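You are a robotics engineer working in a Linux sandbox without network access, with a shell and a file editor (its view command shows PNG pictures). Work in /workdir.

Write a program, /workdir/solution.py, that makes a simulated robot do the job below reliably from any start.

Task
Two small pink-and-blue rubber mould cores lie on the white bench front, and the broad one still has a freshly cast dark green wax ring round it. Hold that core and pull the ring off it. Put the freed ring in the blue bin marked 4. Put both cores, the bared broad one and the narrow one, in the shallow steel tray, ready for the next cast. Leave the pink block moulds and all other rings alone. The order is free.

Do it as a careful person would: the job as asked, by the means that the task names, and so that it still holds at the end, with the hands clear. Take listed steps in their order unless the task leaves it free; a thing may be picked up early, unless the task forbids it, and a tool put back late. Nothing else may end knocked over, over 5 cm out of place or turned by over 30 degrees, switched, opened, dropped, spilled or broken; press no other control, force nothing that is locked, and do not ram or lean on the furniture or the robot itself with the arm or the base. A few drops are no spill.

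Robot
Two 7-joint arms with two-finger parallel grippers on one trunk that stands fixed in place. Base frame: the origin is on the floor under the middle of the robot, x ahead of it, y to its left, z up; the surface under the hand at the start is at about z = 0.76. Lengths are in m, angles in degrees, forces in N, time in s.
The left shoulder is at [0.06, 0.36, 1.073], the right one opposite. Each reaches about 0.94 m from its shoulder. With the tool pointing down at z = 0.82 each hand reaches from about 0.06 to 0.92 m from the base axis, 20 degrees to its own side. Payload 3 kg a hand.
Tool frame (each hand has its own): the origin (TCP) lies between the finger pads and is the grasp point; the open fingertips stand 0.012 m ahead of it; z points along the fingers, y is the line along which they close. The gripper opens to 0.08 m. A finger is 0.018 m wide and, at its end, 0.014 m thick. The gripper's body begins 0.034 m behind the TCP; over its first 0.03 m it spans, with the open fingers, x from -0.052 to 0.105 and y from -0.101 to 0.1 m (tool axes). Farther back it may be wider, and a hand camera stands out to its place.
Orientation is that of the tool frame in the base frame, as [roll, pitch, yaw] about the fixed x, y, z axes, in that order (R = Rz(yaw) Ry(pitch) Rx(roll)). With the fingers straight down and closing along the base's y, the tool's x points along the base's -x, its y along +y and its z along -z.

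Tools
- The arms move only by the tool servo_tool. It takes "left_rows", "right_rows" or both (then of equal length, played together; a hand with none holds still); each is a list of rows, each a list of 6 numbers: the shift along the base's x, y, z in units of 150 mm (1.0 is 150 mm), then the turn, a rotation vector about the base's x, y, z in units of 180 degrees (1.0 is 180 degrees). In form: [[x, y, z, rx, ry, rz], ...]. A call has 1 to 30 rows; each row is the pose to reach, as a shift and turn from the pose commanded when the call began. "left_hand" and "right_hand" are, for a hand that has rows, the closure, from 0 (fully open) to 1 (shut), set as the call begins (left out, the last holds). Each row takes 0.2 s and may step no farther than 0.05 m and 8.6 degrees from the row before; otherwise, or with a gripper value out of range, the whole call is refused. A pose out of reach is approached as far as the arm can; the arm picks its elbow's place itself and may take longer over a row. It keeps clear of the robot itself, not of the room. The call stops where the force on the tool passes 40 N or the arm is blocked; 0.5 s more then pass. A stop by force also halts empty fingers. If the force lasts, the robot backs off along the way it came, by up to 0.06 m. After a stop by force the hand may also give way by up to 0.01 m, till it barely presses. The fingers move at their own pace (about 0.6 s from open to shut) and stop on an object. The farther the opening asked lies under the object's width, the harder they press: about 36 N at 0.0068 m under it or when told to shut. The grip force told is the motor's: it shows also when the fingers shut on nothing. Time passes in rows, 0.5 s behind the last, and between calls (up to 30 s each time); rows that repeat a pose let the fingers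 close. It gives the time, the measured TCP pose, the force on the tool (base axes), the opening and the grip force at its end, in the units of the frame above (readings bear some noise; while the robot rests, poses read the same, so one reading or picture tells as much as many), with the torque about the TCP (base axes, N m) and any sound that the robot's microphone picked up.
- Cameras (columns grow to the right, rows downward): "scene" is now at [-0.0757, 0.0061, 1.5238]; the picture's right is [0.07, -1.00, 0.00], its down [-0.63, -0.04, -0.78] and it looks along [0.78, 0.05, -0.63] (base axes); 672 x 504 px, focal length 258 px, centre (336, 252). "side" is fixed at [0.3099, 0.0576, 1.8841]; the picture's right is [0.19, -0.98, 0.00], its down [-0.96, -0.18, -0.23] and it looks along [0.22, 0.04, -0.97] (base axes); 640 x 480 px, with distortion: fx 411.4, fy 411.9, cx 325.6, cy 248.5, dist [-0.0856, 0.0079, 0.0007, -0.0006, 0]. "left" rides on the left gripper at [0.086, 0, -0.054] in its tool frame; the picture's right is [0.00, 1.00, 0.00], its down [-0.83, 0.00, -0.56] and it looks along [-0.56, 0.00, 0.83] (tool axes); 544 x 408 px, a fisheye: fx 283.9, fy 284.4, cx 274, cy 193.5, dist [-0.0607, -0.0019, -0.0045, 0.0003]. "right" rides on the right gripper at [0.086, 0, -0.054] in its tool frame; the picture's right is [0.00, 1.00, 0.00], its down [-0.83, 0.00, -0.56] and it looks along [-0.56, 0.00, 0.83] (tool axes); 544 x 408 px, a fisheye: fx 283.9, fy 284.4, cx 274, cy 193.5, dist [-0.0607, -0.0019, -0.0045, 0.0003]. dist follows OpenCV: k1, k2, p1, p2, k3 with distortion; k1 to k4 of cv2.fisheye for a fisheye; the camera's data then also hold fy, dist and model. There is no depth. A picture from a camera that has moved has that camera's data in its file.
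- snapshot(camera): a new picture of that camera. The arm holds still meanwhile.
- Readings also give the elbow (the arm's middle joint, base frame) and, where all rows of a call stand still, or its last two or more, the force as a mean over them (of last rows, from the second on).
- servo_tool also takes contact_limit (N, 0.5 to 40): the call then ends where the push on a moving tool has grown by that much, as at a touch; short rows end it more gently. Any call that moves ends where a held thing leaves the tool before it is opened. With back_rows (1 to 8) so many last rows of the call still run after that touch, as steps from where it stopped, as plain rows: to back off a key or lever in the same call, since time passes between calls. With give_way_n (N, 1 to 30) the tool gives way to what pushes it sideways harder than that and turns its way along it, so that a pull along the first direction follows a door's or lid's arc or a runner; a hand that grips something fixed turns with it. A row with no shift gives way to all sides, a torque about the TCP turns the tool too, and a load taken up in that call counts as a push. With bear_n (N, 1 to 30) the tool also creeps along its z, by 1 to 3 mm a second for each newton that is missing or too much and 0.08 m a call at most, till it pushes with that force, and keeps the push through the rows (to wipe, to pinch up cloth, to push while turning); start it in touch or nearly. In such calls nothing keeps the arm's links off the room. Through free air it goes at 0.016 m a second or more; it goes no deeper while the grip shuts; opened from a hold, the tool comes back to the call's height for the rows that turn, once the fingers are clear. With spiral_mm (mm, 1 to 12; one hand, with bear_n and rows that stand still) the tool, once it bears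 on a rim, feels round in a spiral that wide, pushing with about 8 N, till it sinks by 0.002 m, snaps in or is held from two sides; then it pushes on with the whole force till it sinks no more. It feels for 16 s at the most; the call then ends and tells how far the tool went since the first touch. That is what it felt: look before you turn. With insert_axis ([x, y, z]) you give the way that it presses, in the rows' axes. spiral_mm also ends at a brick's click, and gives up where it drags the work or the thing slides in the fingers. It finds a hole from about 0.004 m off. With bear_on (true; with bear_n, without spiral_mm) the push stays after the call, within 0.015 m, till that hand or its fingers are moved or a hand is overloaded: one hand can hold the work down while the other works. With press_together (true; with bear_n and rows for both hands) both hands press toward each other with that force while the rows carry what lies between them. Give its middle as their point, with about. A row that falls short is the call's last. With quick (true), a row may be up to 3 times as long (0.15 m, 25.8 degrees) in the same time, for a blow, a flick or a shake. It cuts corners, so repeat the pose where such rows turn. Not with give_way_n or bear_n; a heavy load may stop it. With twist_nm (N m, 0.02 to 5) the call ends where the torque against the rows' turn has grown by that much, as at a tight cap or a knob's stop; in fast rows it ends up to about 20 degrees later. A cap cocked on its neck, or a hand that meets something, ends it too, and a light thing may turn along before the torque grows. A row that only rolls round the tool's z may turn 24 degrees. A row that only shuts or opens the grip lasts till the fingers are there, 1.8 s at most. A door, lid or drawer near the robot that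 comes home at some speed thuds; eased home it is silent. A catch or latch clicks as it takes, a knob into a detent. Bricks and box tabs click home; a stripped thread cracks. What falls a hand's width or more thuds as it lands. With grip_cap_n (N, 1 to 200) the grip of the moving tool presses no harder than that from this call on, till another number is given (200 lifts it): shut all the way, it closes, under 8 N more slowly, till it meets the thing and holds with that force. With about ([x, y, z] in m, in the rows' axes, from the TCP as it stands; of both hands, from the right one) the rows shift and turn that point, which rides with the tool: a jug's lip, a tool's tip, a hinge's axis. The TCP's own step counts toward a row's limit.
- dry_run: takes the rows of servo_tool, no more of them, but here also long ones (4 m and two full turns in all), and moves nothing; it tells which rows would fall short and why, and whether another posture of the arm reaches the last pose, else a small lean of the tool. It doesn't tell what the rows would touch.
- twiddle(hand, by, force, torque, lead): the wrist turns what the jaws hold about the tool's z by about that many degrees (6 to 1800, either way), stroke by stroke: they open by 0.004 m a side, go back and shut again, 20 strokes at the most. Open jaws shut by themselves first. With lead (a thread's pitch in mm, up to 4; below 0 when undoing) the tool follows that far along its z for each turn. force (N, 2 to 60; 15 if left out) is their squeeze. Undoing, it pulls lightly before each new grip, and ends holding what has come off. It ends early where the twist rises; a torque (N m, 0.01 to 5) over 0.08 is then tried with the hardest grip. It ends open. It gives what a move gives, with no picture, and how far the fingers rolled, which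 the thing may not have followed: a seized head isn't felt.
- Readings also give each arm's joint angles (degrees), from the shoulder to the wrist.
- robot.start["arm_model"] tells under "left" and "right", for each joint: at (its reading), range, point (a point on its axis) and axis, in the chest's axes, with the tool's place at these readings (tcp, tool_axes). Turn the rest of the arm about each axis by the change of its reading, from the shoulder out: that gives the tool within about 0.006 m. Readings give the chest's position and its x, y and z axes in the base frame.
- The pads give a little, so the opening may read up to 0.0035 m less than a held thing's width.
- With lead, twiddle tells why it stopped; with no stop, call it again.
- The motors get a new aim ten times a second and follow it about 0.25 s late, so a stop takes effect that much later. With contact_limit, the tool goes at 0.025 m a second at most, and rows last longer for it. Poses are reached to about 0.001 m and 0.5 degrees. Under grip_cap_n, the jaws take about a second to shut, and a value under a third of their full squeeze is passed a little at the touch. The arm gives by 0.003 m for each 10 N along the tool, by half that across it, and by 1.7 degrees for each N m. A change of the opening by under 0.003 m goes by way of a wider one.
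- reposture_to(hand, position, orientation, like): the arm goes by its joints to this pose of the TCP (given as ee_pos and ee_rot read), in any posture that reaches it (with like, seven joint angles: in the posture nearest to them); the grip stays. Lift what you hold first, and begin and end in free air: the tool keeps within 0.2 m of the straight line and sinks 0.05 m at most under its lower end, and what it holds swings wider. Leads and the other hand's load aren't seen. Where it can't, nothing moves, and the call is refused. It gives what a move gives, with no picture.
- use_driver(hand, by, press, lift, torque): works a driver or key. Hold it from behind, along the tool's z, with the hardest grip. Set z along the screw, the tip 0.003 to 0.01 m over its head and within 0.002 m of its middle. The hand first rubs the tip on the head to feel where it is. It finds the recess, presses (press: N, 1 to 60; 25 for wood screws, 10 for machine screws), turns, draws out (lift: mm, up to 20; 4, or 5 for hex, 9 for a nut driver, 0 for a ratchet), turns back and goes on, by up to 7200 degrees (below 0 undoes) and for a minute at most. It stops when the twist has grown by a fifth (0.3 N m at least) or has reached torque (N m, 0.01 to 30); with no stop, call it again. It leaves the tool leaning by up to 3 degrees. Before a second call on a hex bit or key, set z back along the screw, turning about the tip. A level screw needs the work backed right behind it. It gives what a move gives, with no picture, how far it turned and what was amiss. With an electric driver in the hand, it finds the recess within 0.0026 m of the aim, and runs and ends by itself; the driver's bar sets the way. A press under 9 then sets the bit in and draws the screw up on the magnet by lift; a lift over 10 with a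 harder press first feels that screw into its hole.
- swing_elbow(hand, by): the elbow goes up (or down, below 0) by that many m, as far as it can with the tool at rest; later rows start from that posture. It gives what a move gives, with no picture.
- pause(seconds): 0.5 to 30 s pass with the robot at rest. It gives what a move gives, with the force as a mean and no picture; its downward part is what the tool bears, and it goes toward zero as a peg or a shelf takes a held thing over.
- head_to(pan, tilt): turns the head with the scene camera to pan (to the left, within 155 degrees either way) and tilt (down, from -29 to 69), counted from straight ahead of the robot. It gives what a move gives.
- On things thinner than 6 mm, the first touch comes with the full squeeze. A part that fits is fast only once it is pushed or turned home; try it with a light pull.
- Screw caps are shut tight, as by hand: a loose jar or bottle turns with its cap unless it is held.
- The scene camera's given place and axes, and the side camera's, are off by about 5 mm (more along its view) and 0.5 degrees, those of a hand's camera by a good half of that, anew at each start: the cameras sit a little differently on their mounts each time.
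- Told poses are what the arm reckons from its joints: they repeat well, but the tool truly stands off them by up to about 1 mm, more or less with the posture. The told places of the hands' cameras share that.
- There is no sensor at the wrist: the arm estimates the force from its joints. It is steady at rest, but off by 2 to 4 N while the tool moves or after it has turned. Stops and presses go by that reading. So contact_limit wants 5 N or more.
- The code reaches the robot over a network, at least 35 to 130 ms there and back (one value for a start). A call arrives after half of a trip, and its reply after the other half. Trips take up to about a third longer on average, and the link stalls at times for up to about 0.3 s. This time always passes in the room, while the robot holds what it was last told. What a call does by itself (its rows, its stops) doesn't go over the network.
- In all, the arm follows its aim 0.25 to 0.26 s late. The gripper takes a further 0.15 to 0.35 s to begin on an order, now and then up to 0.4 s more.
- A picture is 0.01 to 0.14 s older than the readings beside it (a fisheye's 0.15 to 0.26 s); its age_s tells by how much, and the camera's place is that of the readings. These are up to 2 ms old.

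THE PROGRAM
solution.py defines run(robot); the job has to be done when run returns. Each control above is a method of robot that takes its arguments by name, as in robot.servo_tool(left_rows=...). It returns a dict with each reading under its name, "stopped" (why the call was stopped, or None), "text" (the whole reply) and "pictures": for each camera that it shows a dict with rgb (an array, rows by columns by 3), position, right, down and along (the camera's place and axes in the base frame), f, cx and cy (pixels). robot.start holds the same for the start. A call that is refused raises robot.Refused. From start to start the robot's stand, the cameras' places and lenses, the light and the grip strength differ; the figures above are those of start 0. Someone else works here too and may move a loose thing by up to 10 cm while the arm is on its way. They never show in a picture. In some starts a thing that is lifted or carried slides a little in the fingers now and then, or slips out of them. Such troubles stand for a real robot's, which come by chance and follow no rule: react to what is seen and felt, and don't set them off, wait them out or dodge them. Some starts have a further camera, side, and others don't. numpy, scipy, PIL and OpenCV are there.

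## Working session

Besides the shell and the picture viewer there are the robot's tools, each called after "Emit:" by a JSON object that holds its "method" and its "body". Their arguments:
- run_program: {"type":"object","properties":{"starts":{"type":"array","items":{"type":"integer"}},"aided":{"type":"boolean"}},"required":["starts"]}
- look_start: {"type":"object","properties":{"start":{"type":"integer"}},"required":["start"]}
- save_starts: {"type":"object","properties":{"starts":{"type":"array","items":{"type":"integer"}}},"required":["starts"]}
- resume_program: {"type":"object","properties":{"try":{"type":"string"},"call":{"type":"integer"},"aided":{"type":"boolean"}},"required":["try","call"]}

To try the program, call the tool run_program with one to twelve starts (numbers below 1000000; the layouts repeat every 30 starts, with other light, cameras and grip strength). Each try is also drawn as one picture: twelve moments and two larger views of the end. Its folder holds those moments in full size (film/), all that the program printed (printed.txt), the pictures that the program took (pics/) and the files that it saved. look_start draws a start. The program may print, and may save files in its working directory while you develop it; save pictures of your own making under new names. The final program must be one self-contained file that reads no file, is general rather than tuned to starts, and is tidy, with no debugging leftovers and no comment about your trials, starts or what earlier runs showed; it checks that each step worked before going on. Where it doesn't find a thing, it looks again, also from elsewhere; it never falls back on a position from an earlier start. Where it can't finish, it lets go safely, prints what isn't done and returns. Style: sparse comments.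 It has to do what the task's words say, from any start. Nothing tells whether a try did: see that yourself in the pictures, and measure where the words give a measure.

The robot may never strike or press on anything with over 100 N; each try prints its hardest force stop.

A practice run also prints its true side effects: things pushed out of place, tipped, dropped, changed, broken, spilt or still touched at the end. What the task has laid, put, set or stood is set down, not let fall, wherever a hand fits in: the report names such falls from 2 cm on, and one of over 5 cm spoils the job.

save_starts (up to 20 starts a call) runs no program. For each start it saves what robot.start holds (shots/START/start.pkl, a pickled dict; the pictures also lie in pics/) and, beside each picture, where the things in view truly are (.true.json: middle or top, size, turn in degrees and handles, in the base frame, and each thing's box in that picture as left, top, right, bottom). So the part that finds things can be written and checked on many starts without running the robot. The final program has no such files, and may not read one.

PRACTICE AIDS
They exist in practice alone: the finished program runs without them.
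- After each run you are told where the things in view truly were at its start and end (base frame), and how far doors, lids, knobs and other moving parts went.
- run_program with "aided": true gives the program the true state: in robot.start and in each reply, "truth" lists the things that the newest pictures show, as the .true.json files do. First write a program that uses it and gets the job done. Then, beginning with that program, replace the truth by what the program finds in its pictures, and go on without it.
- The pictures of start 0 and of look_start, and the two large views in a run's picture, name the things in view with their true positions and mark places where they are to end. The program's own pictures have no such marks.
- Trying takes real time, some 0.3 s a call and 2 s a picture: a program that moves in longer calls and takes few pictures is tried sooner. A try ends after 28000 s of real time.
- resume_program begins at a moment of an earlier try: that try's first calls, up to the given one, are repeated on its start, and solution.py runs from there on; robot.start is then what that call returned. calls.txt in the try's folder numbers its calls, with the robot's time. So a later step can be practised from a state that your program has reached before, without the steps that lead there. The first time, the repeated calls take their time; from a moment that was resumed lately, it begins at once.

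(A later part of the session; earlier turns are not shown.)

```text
truly, at the end (base frame, m): broad mould core middle [0.448, 0.154, 0.769], turned -178.0 degrees; freshly cast wax ring middle [0.76, -0.106, 0.868], turned -175.0 degrees; parts bin marked four top [0.83, -0.109, 0.864], turned -100.0 degrees; steel ring tray top [0.44, 0.122, 0.763], turned -90.0 degrees; narrow mould core middle [0.441, 0.099, 0.769], turned -90.0 degrees; emergency stop middle [0.655, -0.537, 1.057], slid to 0.0 (shut 0.0, open 0.007); sample case lid middle [0.424, 0.555, 0.789], turned to -0.0 degrees (shut 0.0, open 105.0); power switch middle [0.645, -0.528, 0.964], turned to 90.0 degrees (shut 0.0, open 90.0); sample case middle [0.425, 0.555, 0.773], turned -90.0 degrees; heat key middle [0.697, -0.491, 0.989], slid to -0.0 (shut 0.0, open 0.002); zero key middle [0.692, -0.487, 0.963], slid to -0.0 (shut 0.0, open 0.002); work card middle [0.495, 0.386, 0.76], its own corners [[0.484, 0.476, 0.76], [0.414, 0.345, 0.761], [0.507, 0.296, 0.76], [0.577, 0.426, 0.76]], 100% lying open; talc pouch middle [0.474, -0.296, 0.778]; wax ring middle [0.569, 0.475, 0.776], turned -87.0 degrees; ring mould middle [0.558, 0.475, 0.77], turned -87.0 degrees; mould top middle [0.545, 0.533, 0.769], turned -79.0 degrees
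truly, parts that move: emergency stop slides from 0 (shut) to 7 (open) mm: 0 at the start, 0 to 0 on the way, 0 at the end; heat key slides from 0 (shut) to 2 (open) mm: -0 at the start, -0 to -0 on the way, -0 at the end; fan key slides from 0 (shut) to 2 (open) mm: -0 at the start, -0 to -0 on the way, -0 at the end; back key slides from 0 (shut) to 2 (open) mm: -0 at the start, -0 to -0 on the way, -0 at the end; stop key slides from 0 (shut) to 2 (open) mm: -0 at the start, -0 to -0 on the way, -0 at the end; zero key slides from 0 (shut) to 2 (open) mm: -0 at the start, -0 to -0 on the way, -0 at the end; power switch turns from 0 (shut) to 90 (open) degrees: 90 at the start, 90 to 90 on the way, 90 at the end; time minus key slides from 0 (shut) to 2 (open) mm: -0 at the start, -0 to -0 on the way, -0 at the end
Done.

start 640317: the program ran to its end; ended at 213 s after 141 calls; force stops 0; side effects: none; picture: runs/029_start640317/film.png
truly, at the start (base frame, m): broad mould core middle [0.448, -0.042, 0.769], turned 22.0 degrees; freshly cast wax ring middle [0.452, -0.026, 0.772], turned 22.0 degrees; parts bin marked four top [0.83, -0.059, 0.864], turned -100.0 degrees; steel ring tray top [0.44, 0.17, 0.763], turned -90.0 degrees; narrow mould core middle [0.512, -0.124, 0.766], turned -79.0 degrees; emergency stop middle [0.655, -0.487, 1.057], slid to 0.0 (shut 0.0, open 0.007); heat key middle [0.697, -0.441, 0.989], slid to -0.0 (shut 0.0, open 0.002); fan key middle [0.716, -0.419, 0.989], slid to -0.0 (shut 0.0, open 0.002); back key middle [0.736, -0.397, 0.989], slid to -0.0 (shut 0.0, open 0.002); stop key middle [0.756, -0.375, 0.989], slid to -0.0 (shut 0.0, open 0.002); zero key middle [0.692, -0.437, 0.963],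 slid to -0.0 (shut 0.0, open 0.002); time minus key middle [0.712, -0.415, 0.963], slid to -0.0 (shut 0.0, open 0.002); power switch middle [0.645, -0.478, 0.964], turned to 90.0 degrees (shut 0.0, open 90.0); start key middle [0.776, -0.353, 0.989], slid to -0.0 (shut 0.0, open 0.002); time plus key middle [0.732, -0.393, 0.963], slid to -0.0 (shut 0.0, open 0.002); temp minus key middle [0.752, -0.371, 0.963], slid to -0.0 (shut 0.0, open 0.002)
truly, at the end (base frame, m): broad mould core middle [0.448, 0.194, 0.769], turned 180.0 degrees; freshly cast wax ring middle [0.759, -0.047, 0.868], turned -173.0 degrees; parts bin marked four top [0.83, -0.059, 0.864], turned -100.0 degrees; steel ring tray top [0.44, 0.17, 0.763], turned -90.0 degrees; narrow mould core middle [0.44, 0.146, 0.769], turned -90.0 degrees; emergency stop middle [0.655, -0.487, 1.057], slid to 0.0 (shut 0.0, open 0.007); power switch middle [0.645, -0.478, 0.964], turned to 90.0 degrees (shut 0.0, open 90.0); sample case lid middle [0.424, 0.605, 0.789], turned to -0.0 degrees (shut 0.0, open 105.0); sample case middle [0.425, 0.605, 0.773], turned -90.0 degrees; work card middle [0.495, 0.436, 0.76], its own corners [[0.484, 0.526, 0.76], [0.414, 0.395, 0.761], [0.507, 0.346, 0.76], [0.577, 0.476, 0.76]], 100% lying open; heat key middle [0.697, -0.441, 0.989], slid to -0.0 (shut 0.0, open 0.002); zero key middle [0.692, -0.437, 0.963], slid to -0.0 (shut 0.0, open 0.002); wax ring middle [0.569, 0.525, 0.776], turned -87.0 degrees; ring mould middle [0.558, 0.525, 0.77], turned -87.0 degrees; fan key middle [0.716, -0.419, 0.989], slid to -0.0 (shut 0.0, open 0.002); mould top middle [0.545, 0.583, 0.769], turned -79.0 degrees
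truly, parts that move: emergency stop slides from 0 (shut) to 7 (open) mm: 0 at the start, 0 to 0 on the way, 0 at the end; heat key slides from 0 (shut) to 2 (open) mm: -0 at the start, -0 to -0 on the way, -0 at the end; fan key slides from 0 (shut) to 2 (open) mm: -0 at the start, -0 to -0 on the way, -0 at the end; back key slides from 0 (shut) to 2 (open) mm: -0 at the start, -0 to -0 on the way, -0 at the end; stop key slides from 0 (shut) to 2 (open) mm: -0 at the start, -0 to -0 on the way, -0 at the end; zero key slides from 0 (shut) to 2 (open) mm: -0 at the start, -0 to -0 on the way, -0 at the end; time minus key slides from 0 (shut) to 2 (open) mm: -0 at the start, -0 to -0 on the way, -0 at the end; power switch turns from 0 (shut) to 90 (open) degrees: 90 at the start, 90 to 90 on the way, 90 at the end
Done.

start 707108: the program ran to its end; ended at 207 s after 141 calls; force stops 0; side effects: none; picture: runs/029_start707108/film.png
truly, at the start (base frame, m): broad mould core middle [0.448, 0.008, 0.769], turned 22.0 degrees; freshly cast wax ring middle [0.452, 0.024, 0.772], turned 22.0 degrees; parts bin marked four top [0.83, -0.008, 0.864], turned -100.0 degrees; steel ring tray top [0.44, 0.22, 0.763], turned -90.0 degrees; narrow mould core middle [0.512, -0.074, 0.766], turned -79.0 degrees; emergency stop middle [0.655, -0.437, 1.057], slid to 0.0 (shut 0.0, open 0.007); heat key middle [0.697, -0.39, 0.989], slid to -0.0 (shut 0.0, open 0.002); fan key middle [0.717, -0.368, 0.989], slid to -0.0 (shut 0.0, open 0.002); back key middle [0.736, -0.347, 0.989], slid to -0.0 (shut 0.0, open 0.002); power switch middle [0.645, -0.428, 0.964], turned to 90.0 degrees (shut 0.0, open 90.0); zero key middle [0.693, -0.387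, 0.963], slid to -0.0 (shut 0.0, open 0.002); time minus key middle [0.712, -0.365, 0.963], slid to -0.0 (shut 0.0, open 0.002); stop key middle [0.756, -0.325, 0.989], slid to -0.0 (shut 0.0, open 0.002); time plus key middle [0.732, -0.343, 0.963], slid to -0.0 (shut 0.0, open 0.002); start key middle [0.776, -0.303, 0.989], slid to -0.0 (shut 0.0, open 0.002); temp minus key middle [0.752, -0.321, 0.963], slid to -0.0 (shut 0.0, open 0.002)
truly, at the end (base frame, m): broad mould core middle [0.439, 0.245, 0.769], turned -179.0 degrees; freshly cast wax ring middle [0.761, -0.004, 0.868], turned 179.0 degrees; parts bin marked four top [0.83, -0.008, 0.864], turned -100.0 degrees; steel ring tray top [0.44, 0.22, 0.763], turned -90.0 degrees; narrow mould core middle [0.443, 0.194, 0.769], turned -90.0 degrees; emergency stop middle [0.655, -0.437, 1.057], slid to 0.0 (shut 0.0, open 0.007); power switch middle [0.645, -0.428, 0.964], turned to 90.0 degrees (shut 0.0, open 90.0); sample case lid middle [0.424, 0.655, 0.789], turned to -0.0 degrees (shut 0.0, open 105.0); work card middle [0.495, 0.486, 0.76], its own corners [[0.484, 0.576, 0.76], [0.414, 0.445, 0.761], [0.507, 0.396, 0.76], [0.576, 0.527, 0.76]], 100% lying open; sample case middle [0.425, 0.655, 0.773], turned -90.0 degrees; heat key middle [0.697, -0.39, 0.989], slid to -0.0 (shut 0.0, open 0.002); zero key middle [0.693, -0.387, 0.963], slid to -0.0 (shut 0.0, open 0.002); wax ring middle [0.569, 0.576, 0.776], turned -87.0 degrees; ring mould middle [0.557, 0.575, 0.77], turned -87.0 degrees; fan key middle [0.717, -0.368, 0.989], slid to -0.0 (shut 0.0, open 0.002); time minus key middle [0.712, -0.365, 0.963], slid to -0.0 (shut 0.0, open 0.002)
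truly, parts that move: emergency stop slides from 0 (shut) to 7 (open) mm: 0 at the start, 0 to 0 on the way, 0 at the end; heat key slides from 0 (shut) to 2 (open) mm: -0 at the start, -0 to -0 on the way, -0 at the end; fan key slides from 0 (shut) to 2 (open) mm: -0 at the start, -0 to -0 on the way, -0 at the end; back key slides from 0 (shut) to 2 (open) mm: -0 at the start, -0 to -0 on the way, -0 at the end; power switch turns from 0 (shut) to 90 (open) degrees: 90 at the start, 90 to 90 on the way, 90 at the end; zero key slides from 0 (shut) to 2 (open) mm: -0 at the start, -0 to -0 on the way, -0 at the end; time minus key slides from 0 (shut) to 2 (open) mm: -0 at the start, -0 to -0 on the way, -0 at the end; stop key slides from 0 (shut) to 2 (open) mm: -0 at the start, -0 to -0 on the way, -0 at the end
Done.

start 785399: the program ran to its end; ended at 202 s after 141 calls; force stops 0; side effects: none; picture: runs/029_start785399/film.png
truly, at the start (base frame, m): broad mould core middle [0.448, -0.042, 0.769], turned 22.0 degrees; freshly cast wax ring middle [0.452, -0.026, 0.772], turned 22.0 degrees; parts bin marked four top [0.83, -0.058, 0.864], turned -100.0 degrees; steel ring tray top [0.44, 0.17, 0.763], turned -90.0 degrees; narrow mould core middle [0.512, -0.124, 0.766], turned -79.0 degrees; emergency stop middle [0.655, -0.487, 1.057], slid to 0.0 (shut 0.0, open 0.007); heat key middle [0.697, -0.44, 0.989], slid to -0.0 (shut 0.0, open 0.002); fan key middle [0.717, -0.418, 0.989], slid to -0.0 (shut 0.0, open 0.002); back key middle [0.736, -0.397, 0.989], slid to -0.0 (shut 0.0, open 0.002); stop key middle [0.756, -0.375, 0.989], slid to -0.0 (shut 0.0, open 0.002); zero key middle [0.693, -0.437, 0.963], slid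 to -0.0 (shut 0.0, open 0.002); time minus key middle [0.712, -0.415, 0.963], slid to -0.0 (shut 0.0, open 0.002); power switch middle [0.645, -0.478, 0.964], turned to 90.0 degrees (shut 0.0, open 90.0); start key middle [0.776, -0.353, 0.989], slid to -0.0 (shut 0.0, open 0.002); time plus key middle [0.732, -0.393, 0.963], slid to -0.0 (shut 0.0, open 0.002); temp minus key middle [0.752, -0.371, 0.963], slid to -0.0 (shut 0.0, open 0.002)
truly, at the end (base frame, m): broad mould core middle [0.45, 0.193, 0.769], turned -180.0 degrees; freshly cast wax ring middle [0.76, -0.056, 0.868], turned -177.0 degrees; parts bin marked four top [0.83, -0.058, 0.864], turned -100.0 degrees; steel ring tray top [0.44, 0.17, 0.763], turned -90.0 degrees; narrow mould core middle [0.443, 0.145, 0.769], turned -90.0 degrees; emergency stop middle [0.655, -0.487, 1.057], slid to 0.0 (shut 0.0, open 0.007); power switch middle [0.645, -0.478, 0.964], turned to 90.0 degrees (shut 0.0, open 90.0); sample case lid middle [0.424, 0.605, 0.789], turned to -0.0 degrees (shut 0.0, open 105.0); sample case middle [0.425, 0.605, 0.773], turned -90.0 degrees; work card middle [0.495, 0.436, 0.76], its own corners [[0.484, 0.526, 0.76], [0.414, 0.395, 0.761], [0.507, 0.346, 0.76], [0.576, 0.477, 0.76]], 100% lying open; heat key middle [0.697, -0.44, 0.989], slid to -0.0 (shut 0.0, open 0.002); zero key middle [0.693, -0.437, 0.963], slid to -0.0 (shut 0.0, open 0.002); wax ring middle [0.569, 0.526, 0.776], turned -87.0 degrees; ring mould middle [0.557, 0.525, 0.77], turned -87.0 degrees; fan key middle [0.717, -0.418, 0.989], slid to -0.0 (shut 0.0, open 0.002); mould top middle [0.545, 0.583, 0.769], turned -79.0 degrees
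truly, parts that move: emergency stop slides from 0 (shut) to 7 (open) mm: 0 at the start, 0 to 0 on the way, 0 at the end; heat key slides from 0 (shut) to 2 (open) mm: -0 at the start, -0 to -0 on the way, -0 at the end; fan key slides from 0 (shut) to 2 (open) mm: -0 at the start, -0 to -0 on the way, -0 at the end; back key slides from 0 (shut) to 2 (open) mm: -0 at the start, -0 to -0 on the way, -0 at the end; stop key slides from 0 (shut) to 2 (open) mm: -0 at the start, -0 to -0 on the way, -0 at the end; zero key slides from 0 (shut) to 2 (open) mm: -0 at the start, -0 to -0 on the way, -0 at the end; time minus key slides from 0 (shut) to 2 (open) mm: -0 at the start, -0 to -0 on the way, -0 at the end; power switch turns from 0 (shut) to 90 (open) degrees: 90 at the start, 90 to 90 on the way, 90 at the end
Done.

start 912340: the program ran to its end; ended at 209 s after 142 calls; force stops 0; side effects: none; picture: runs/029_start912340/film.png
truly, at the start (base frame, m): broad mould core middle [0.398, 0.008, 0.769], turned 22.0 degrees; freshly cast wax ring middle [0.402, 0.024, 0.772], turned 22.0 degrees; parts bin marked four top [0.78, -0.008, 0.864], turned -100.0 degrees; steel ring tray top [0.39, 0.22, 0.763], turned -90.0 degrees; narrow mould core middle [0.462, -0.074, 0.766], turned -79.0 degrees; start key middle [0.726, -0.303, 0.989], slid to -0.0 (shut 0.0, open 0.002); stop key middle [0.706, -0.325, 0.989], slid to -0.0 (shut 0.0, open 0.002); back key middle [0.686, -0.347, 0.989], slid to -0.0 (shut 0.0, open 0.002); emergency stop middle [0.605, -0.437, 1.057], slid to 0.0 (shut 0.0, open 0.007); fan key middle [0.667, -0.368, 0.989], slid to -0.0 (shut 0.0, open 0.002); temp plus key middle [0.721, -0.299, 0.963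], slid to -0.0 (shut 0.0, open 0.002); temp minus key middle [0.702, -0.321, 0.963], slid to -0.0 (shut 0.0, open 0.002); heat key middle [0.647, -0.39, 0.989], slid to -0.0 (shut 0.0, open 0.002); time plus key middle [0.682, -0.343, 0.963], slid to -0.0 (shut 0.0, open 0.002); time minus key middle [0.662, -0.365, 0.963], slid to -0.0 (shut 0.0, open 0.002); zero key middle [0.643, -0.387, 0.963], slid to -0.0 (shut 0.0, open 0.002)
truly, at the end (base frame, m): broad mould core middle [0.378, 0.242, 0.769], turned 180.0 degrees; freshly cast wax ring middle [0.709, 0.005, 0.868], turned -177.0 degrees; parts bin marked four top [0.78, -0.008, 0.864], turned -100.0 degrees; steel ring tray top [0.39, 0.22, 0.763], turned -90.0 degrees; narrow mould core middle [0.391, 0.196, 0.769], turned -90.0 degrees; emergency stop middle [0.605, -0.437, 1.057], slid to 0.0 (shut 0.0, open 0.007); power switch middle [0.595, -0.428, 0.964], turned to 90.0 degrees (shut 0.0, open 90.0); heat key middle [0.647, -0.39, 0.989], slid to -0.0 (shut 0.0, open 0.002); zero key middle [0.643, -0.387, 0.963], slid to -0.0 (shut 0.0, open 0.002); work card middle [0.445, 0.486, 0.76], its own corners [[0.434, 0.576, 0.76], [0.364, 0.445, 0.761], [0.457, 0.396, 0.76], [0.526, 0.527, 0.76]], 100% lying open; sample case lid middle [0.374, 0.655, 0.789], turned to -0.0 degrees (shut 0.0, open 105.0); fan key middle [0.667, -0.368, 0.989], slid to -0.0 (shut 0.0, open 0.002); time minus key middle [0.662, -0.365, 0.963], slid to -0.0 (shut 0.0, open 0.002); sample case middle [0.375, 0.655, 0.773], turned -90.0 degrees; ring mould middle [0.507, 0.575, 0.77], turned -87.0 degrees; back key middle [0.686, -0.347, 0.989], slid to -0.0 (shut 0.0, open 0.002)
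truly, parts that move: start key slides from 0 (shut) to 2 (open) mm: -0 at the start, -0 to -0 on the way, -0 at the end; stop key slides from 0 (shut) to 2 (open) mm: -0 at the start, -0 to -0 on the way, -0 at the end; back key slides from 0 (shut) to 2 (open) mm: -0 at the start, -0 to -0 on the way, -0 at the end; emergency stop slides from 0 (shut) to 7 (open) mm: 0 at the start, 0 to 0 on the way, 0 at the end; fan key slides from 0 (shut) to 2 (open) mm: -0 at the start, -0 to -0 on the way, -0 at the end; temp plus key slides from 0 (shut) to 2 (open) mm: -0 at the start, -0 to -0 on the way, -0 at the end; temp minus key slides from 0 (shut) to 2 (open) mm: -0 at the start, -0 to -0 on the way, -0 at the end; heat key slides from 0 (shut) to 2 (open) mm: -0 at the start, -0 to -0 on the way, -0 at the end
Done.

start 987652: the program ran to its end; ended at 203 s after 141 calls; force stops 0; side effects: none; picture: runs/029_start987652/film.png
truly, at the start (base frame, m): broad mould core middle [0.448, -0.042, 0.769], turned 22.0 degrees; freshly cast wax ring middle [0.452, -0.026, 0.772], turned 22.0 degrees; parts bin marked four top [0.83, -0.059, 0.864], turned -100.0 degrees; steel ring tray top [0.44, 0.17, 0.763], turned -90.0 degrees; narrow mould core middle [0.512, -0.124, 0.766], turned -79.0 degrees; emergency stop middle [0.655, -0.487, 1.057], slid to 0.0 (shut 0.0, open 0.007); back key middle [0.736, -0.397, 0.989], slid to -0.0 (shut 0.0, open 0.002); fan key middle [0.716, -0.419, 0.989], slid to -0.0 (shut 0.0, open 0.002); stop key middle [0.756, -0.375, 0.989], slid to -0.0 (shut 0.0, open 0.002); heat key middle [0.697, -0.441, 0.989], slid to -0.0 (shut 0.0, open 0.002); start key middle [0.776, -0.353, 0.989], slid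 to -0.0 (shut 0.0, open 0.002); time plus key middle [0.732, -0.393, 0.963], slid to -0.0 (shut 0.0, open 0.002); time minus key middle [0.712, -0.415, 0.963], slid to -0.0 (shut 0.0, open 0.002); temp minus key middle [0.752, -0.371, 0.963], slid to -0.0 (shut 0.0, open 0.002); zero key middle [0.692, -0.437, 0.963], slid to -0.0 (shut 0.0, open 0.002); temp plus key middle [0.771, -0.349, 0.963], slid to -0.0 (shut 0.0, open 0.002)
truly, at the end (base frame, m): broad mould core middle [0.45, 0.196, 0.769], turned -178.0 degrees; freshly cast wax ring middle [0.759, -0.056, 0.868], turned -174.0 degrees; parts bin marked four top [0.83, -0.059, 0.864], turned -100.0 degrees; steel ring tray top [0.44, 0.17, 0.763], turned -90.0 degrees; narrow mould core middle [0.439, 0.145, 0.769], turned -90.0 degrees; emergency stop middle [0.655, -0.487, 1.057], slid to 0.0 (shut 0.0, open 0.007); power switch middle [0.645, -0.478, 0.964], turned to 90.0 degrees (shut 0.0, open 90.0); sample case lid middle [0.424, 0.605, 0.789], turned to -0.0 degrees (shut 0.0, open 105.0); sample case middle [0.425, 0.605, 0.773], turned -90.0 degrees; work card middle [0.495, 0.436, 0.76], its own corners [[0.484, 0.526, 0.76], [0.414, 0.395, 0.761], [0.507, 0.346, 0.76], [0.577, 0.476, 0.76]], 100% lying open; heat key middle [0.697, -0.441, 0.989], slid to -0.0 (shut 0.0, open 0.002); zero key middle [0.692, -0.437, 0.963], slid to -0.0 (shut 0.0, open 0.002); wax ring middle [0.569, 0.525, 0.776], turned -87.0 degrees; ring mould middle [0.558, 0.525, 0.77], turned -87.0 degrees; fan key middle [0.716, -0.419, 0.989], slid to -0.0 (shut 0.0, open 0.002); mould top middle [0.545, 0.583, 0.769], turned -79.0 degrees
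truly, parts that move: emergency stop slides from 0 (shut) to 7 (open) mm: 0 at the start, 0 to 0 on the way, 0 at the end; back key slides from 0 (shut) to 2 (open) mm: -0 at the start, -0 to -0 on the way, -0 at the end; fan key slides from 0 (shut) to 2 (open) mm: -0 at the start, -0 to -0 on the way, -0 at the end; stop key slides from 0 (shut) to 2 (open) mm: -0 at the start, -0 to -0 on the way, -0 at the end; heat key slides from 0 (shut) to 2 (open) mm: -0 at the start, -0 to -0 on the way, -0 at the end; start key slides from 0 (shut) to 2 (open) mm: -0 at the start, -0 to -0 on the way, -0 at the end; time plus key slides from 0 (shut) to 2 (open) mm: -0 at the start, -0 to -0 on the way, -0 at the end; time minus key slides from 0 (shut) to 2 (open) mm: -0 at the start, -0 to -0 on the way, -0 at the end
Done.
```

```bash
cd /workdir && cmp solution.py final_v2.py && cmp solution.py runs/029_start987652/solution.py && echo same && python3 - <<'E'
import glob,numpy as np
from PIL import Image
rows=[]
for s in (250003,518926,912340):
    d=f'runs/029_start{s}/pics/'
    L=sorted(glob.glob(d+'*_left.png')); R=sorted(glob.glob(d+'*_right.png'))
    rows.append(np.hstack([np.array(Image.open(p).convert('RGB')) for p in (L[-3],L[-1],R[-1])]))
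Image.fromarray(np.vstack(rows)).save('v/end.png')
E
```

```text
same
```

View /workdir/v/end.png

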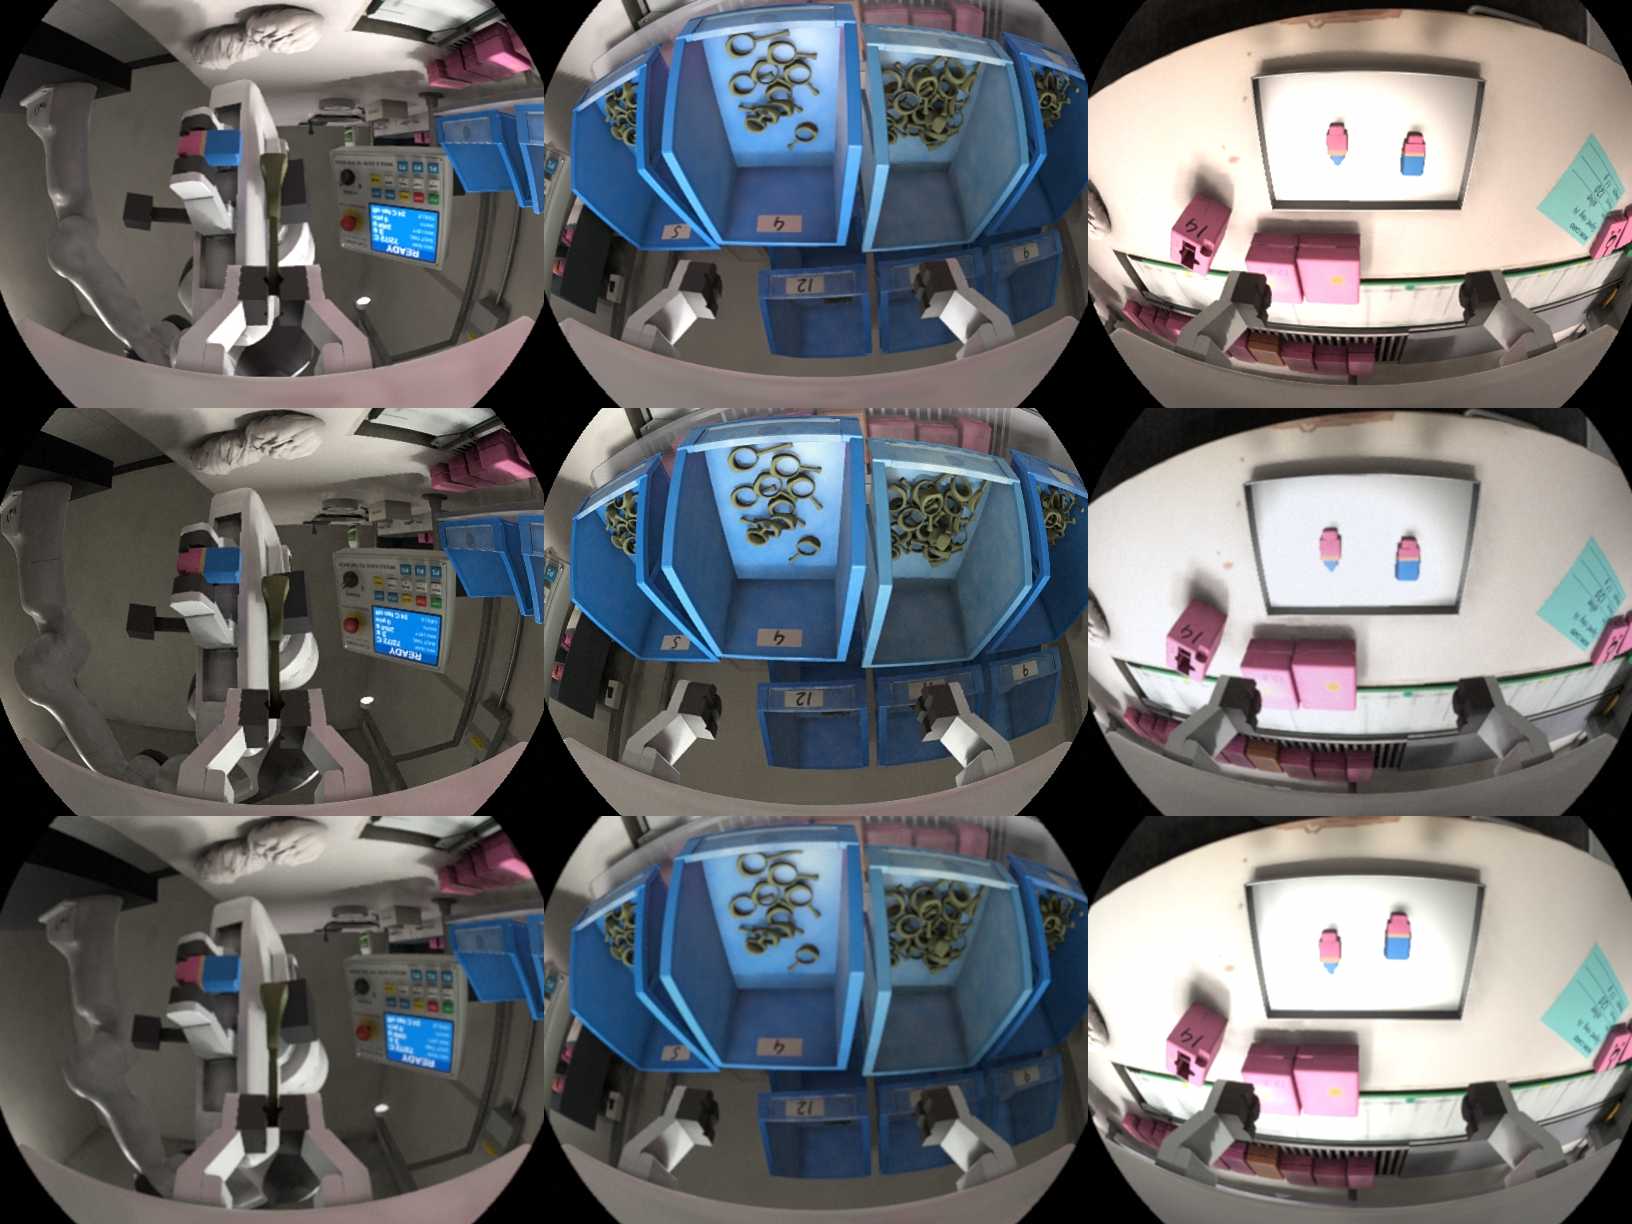

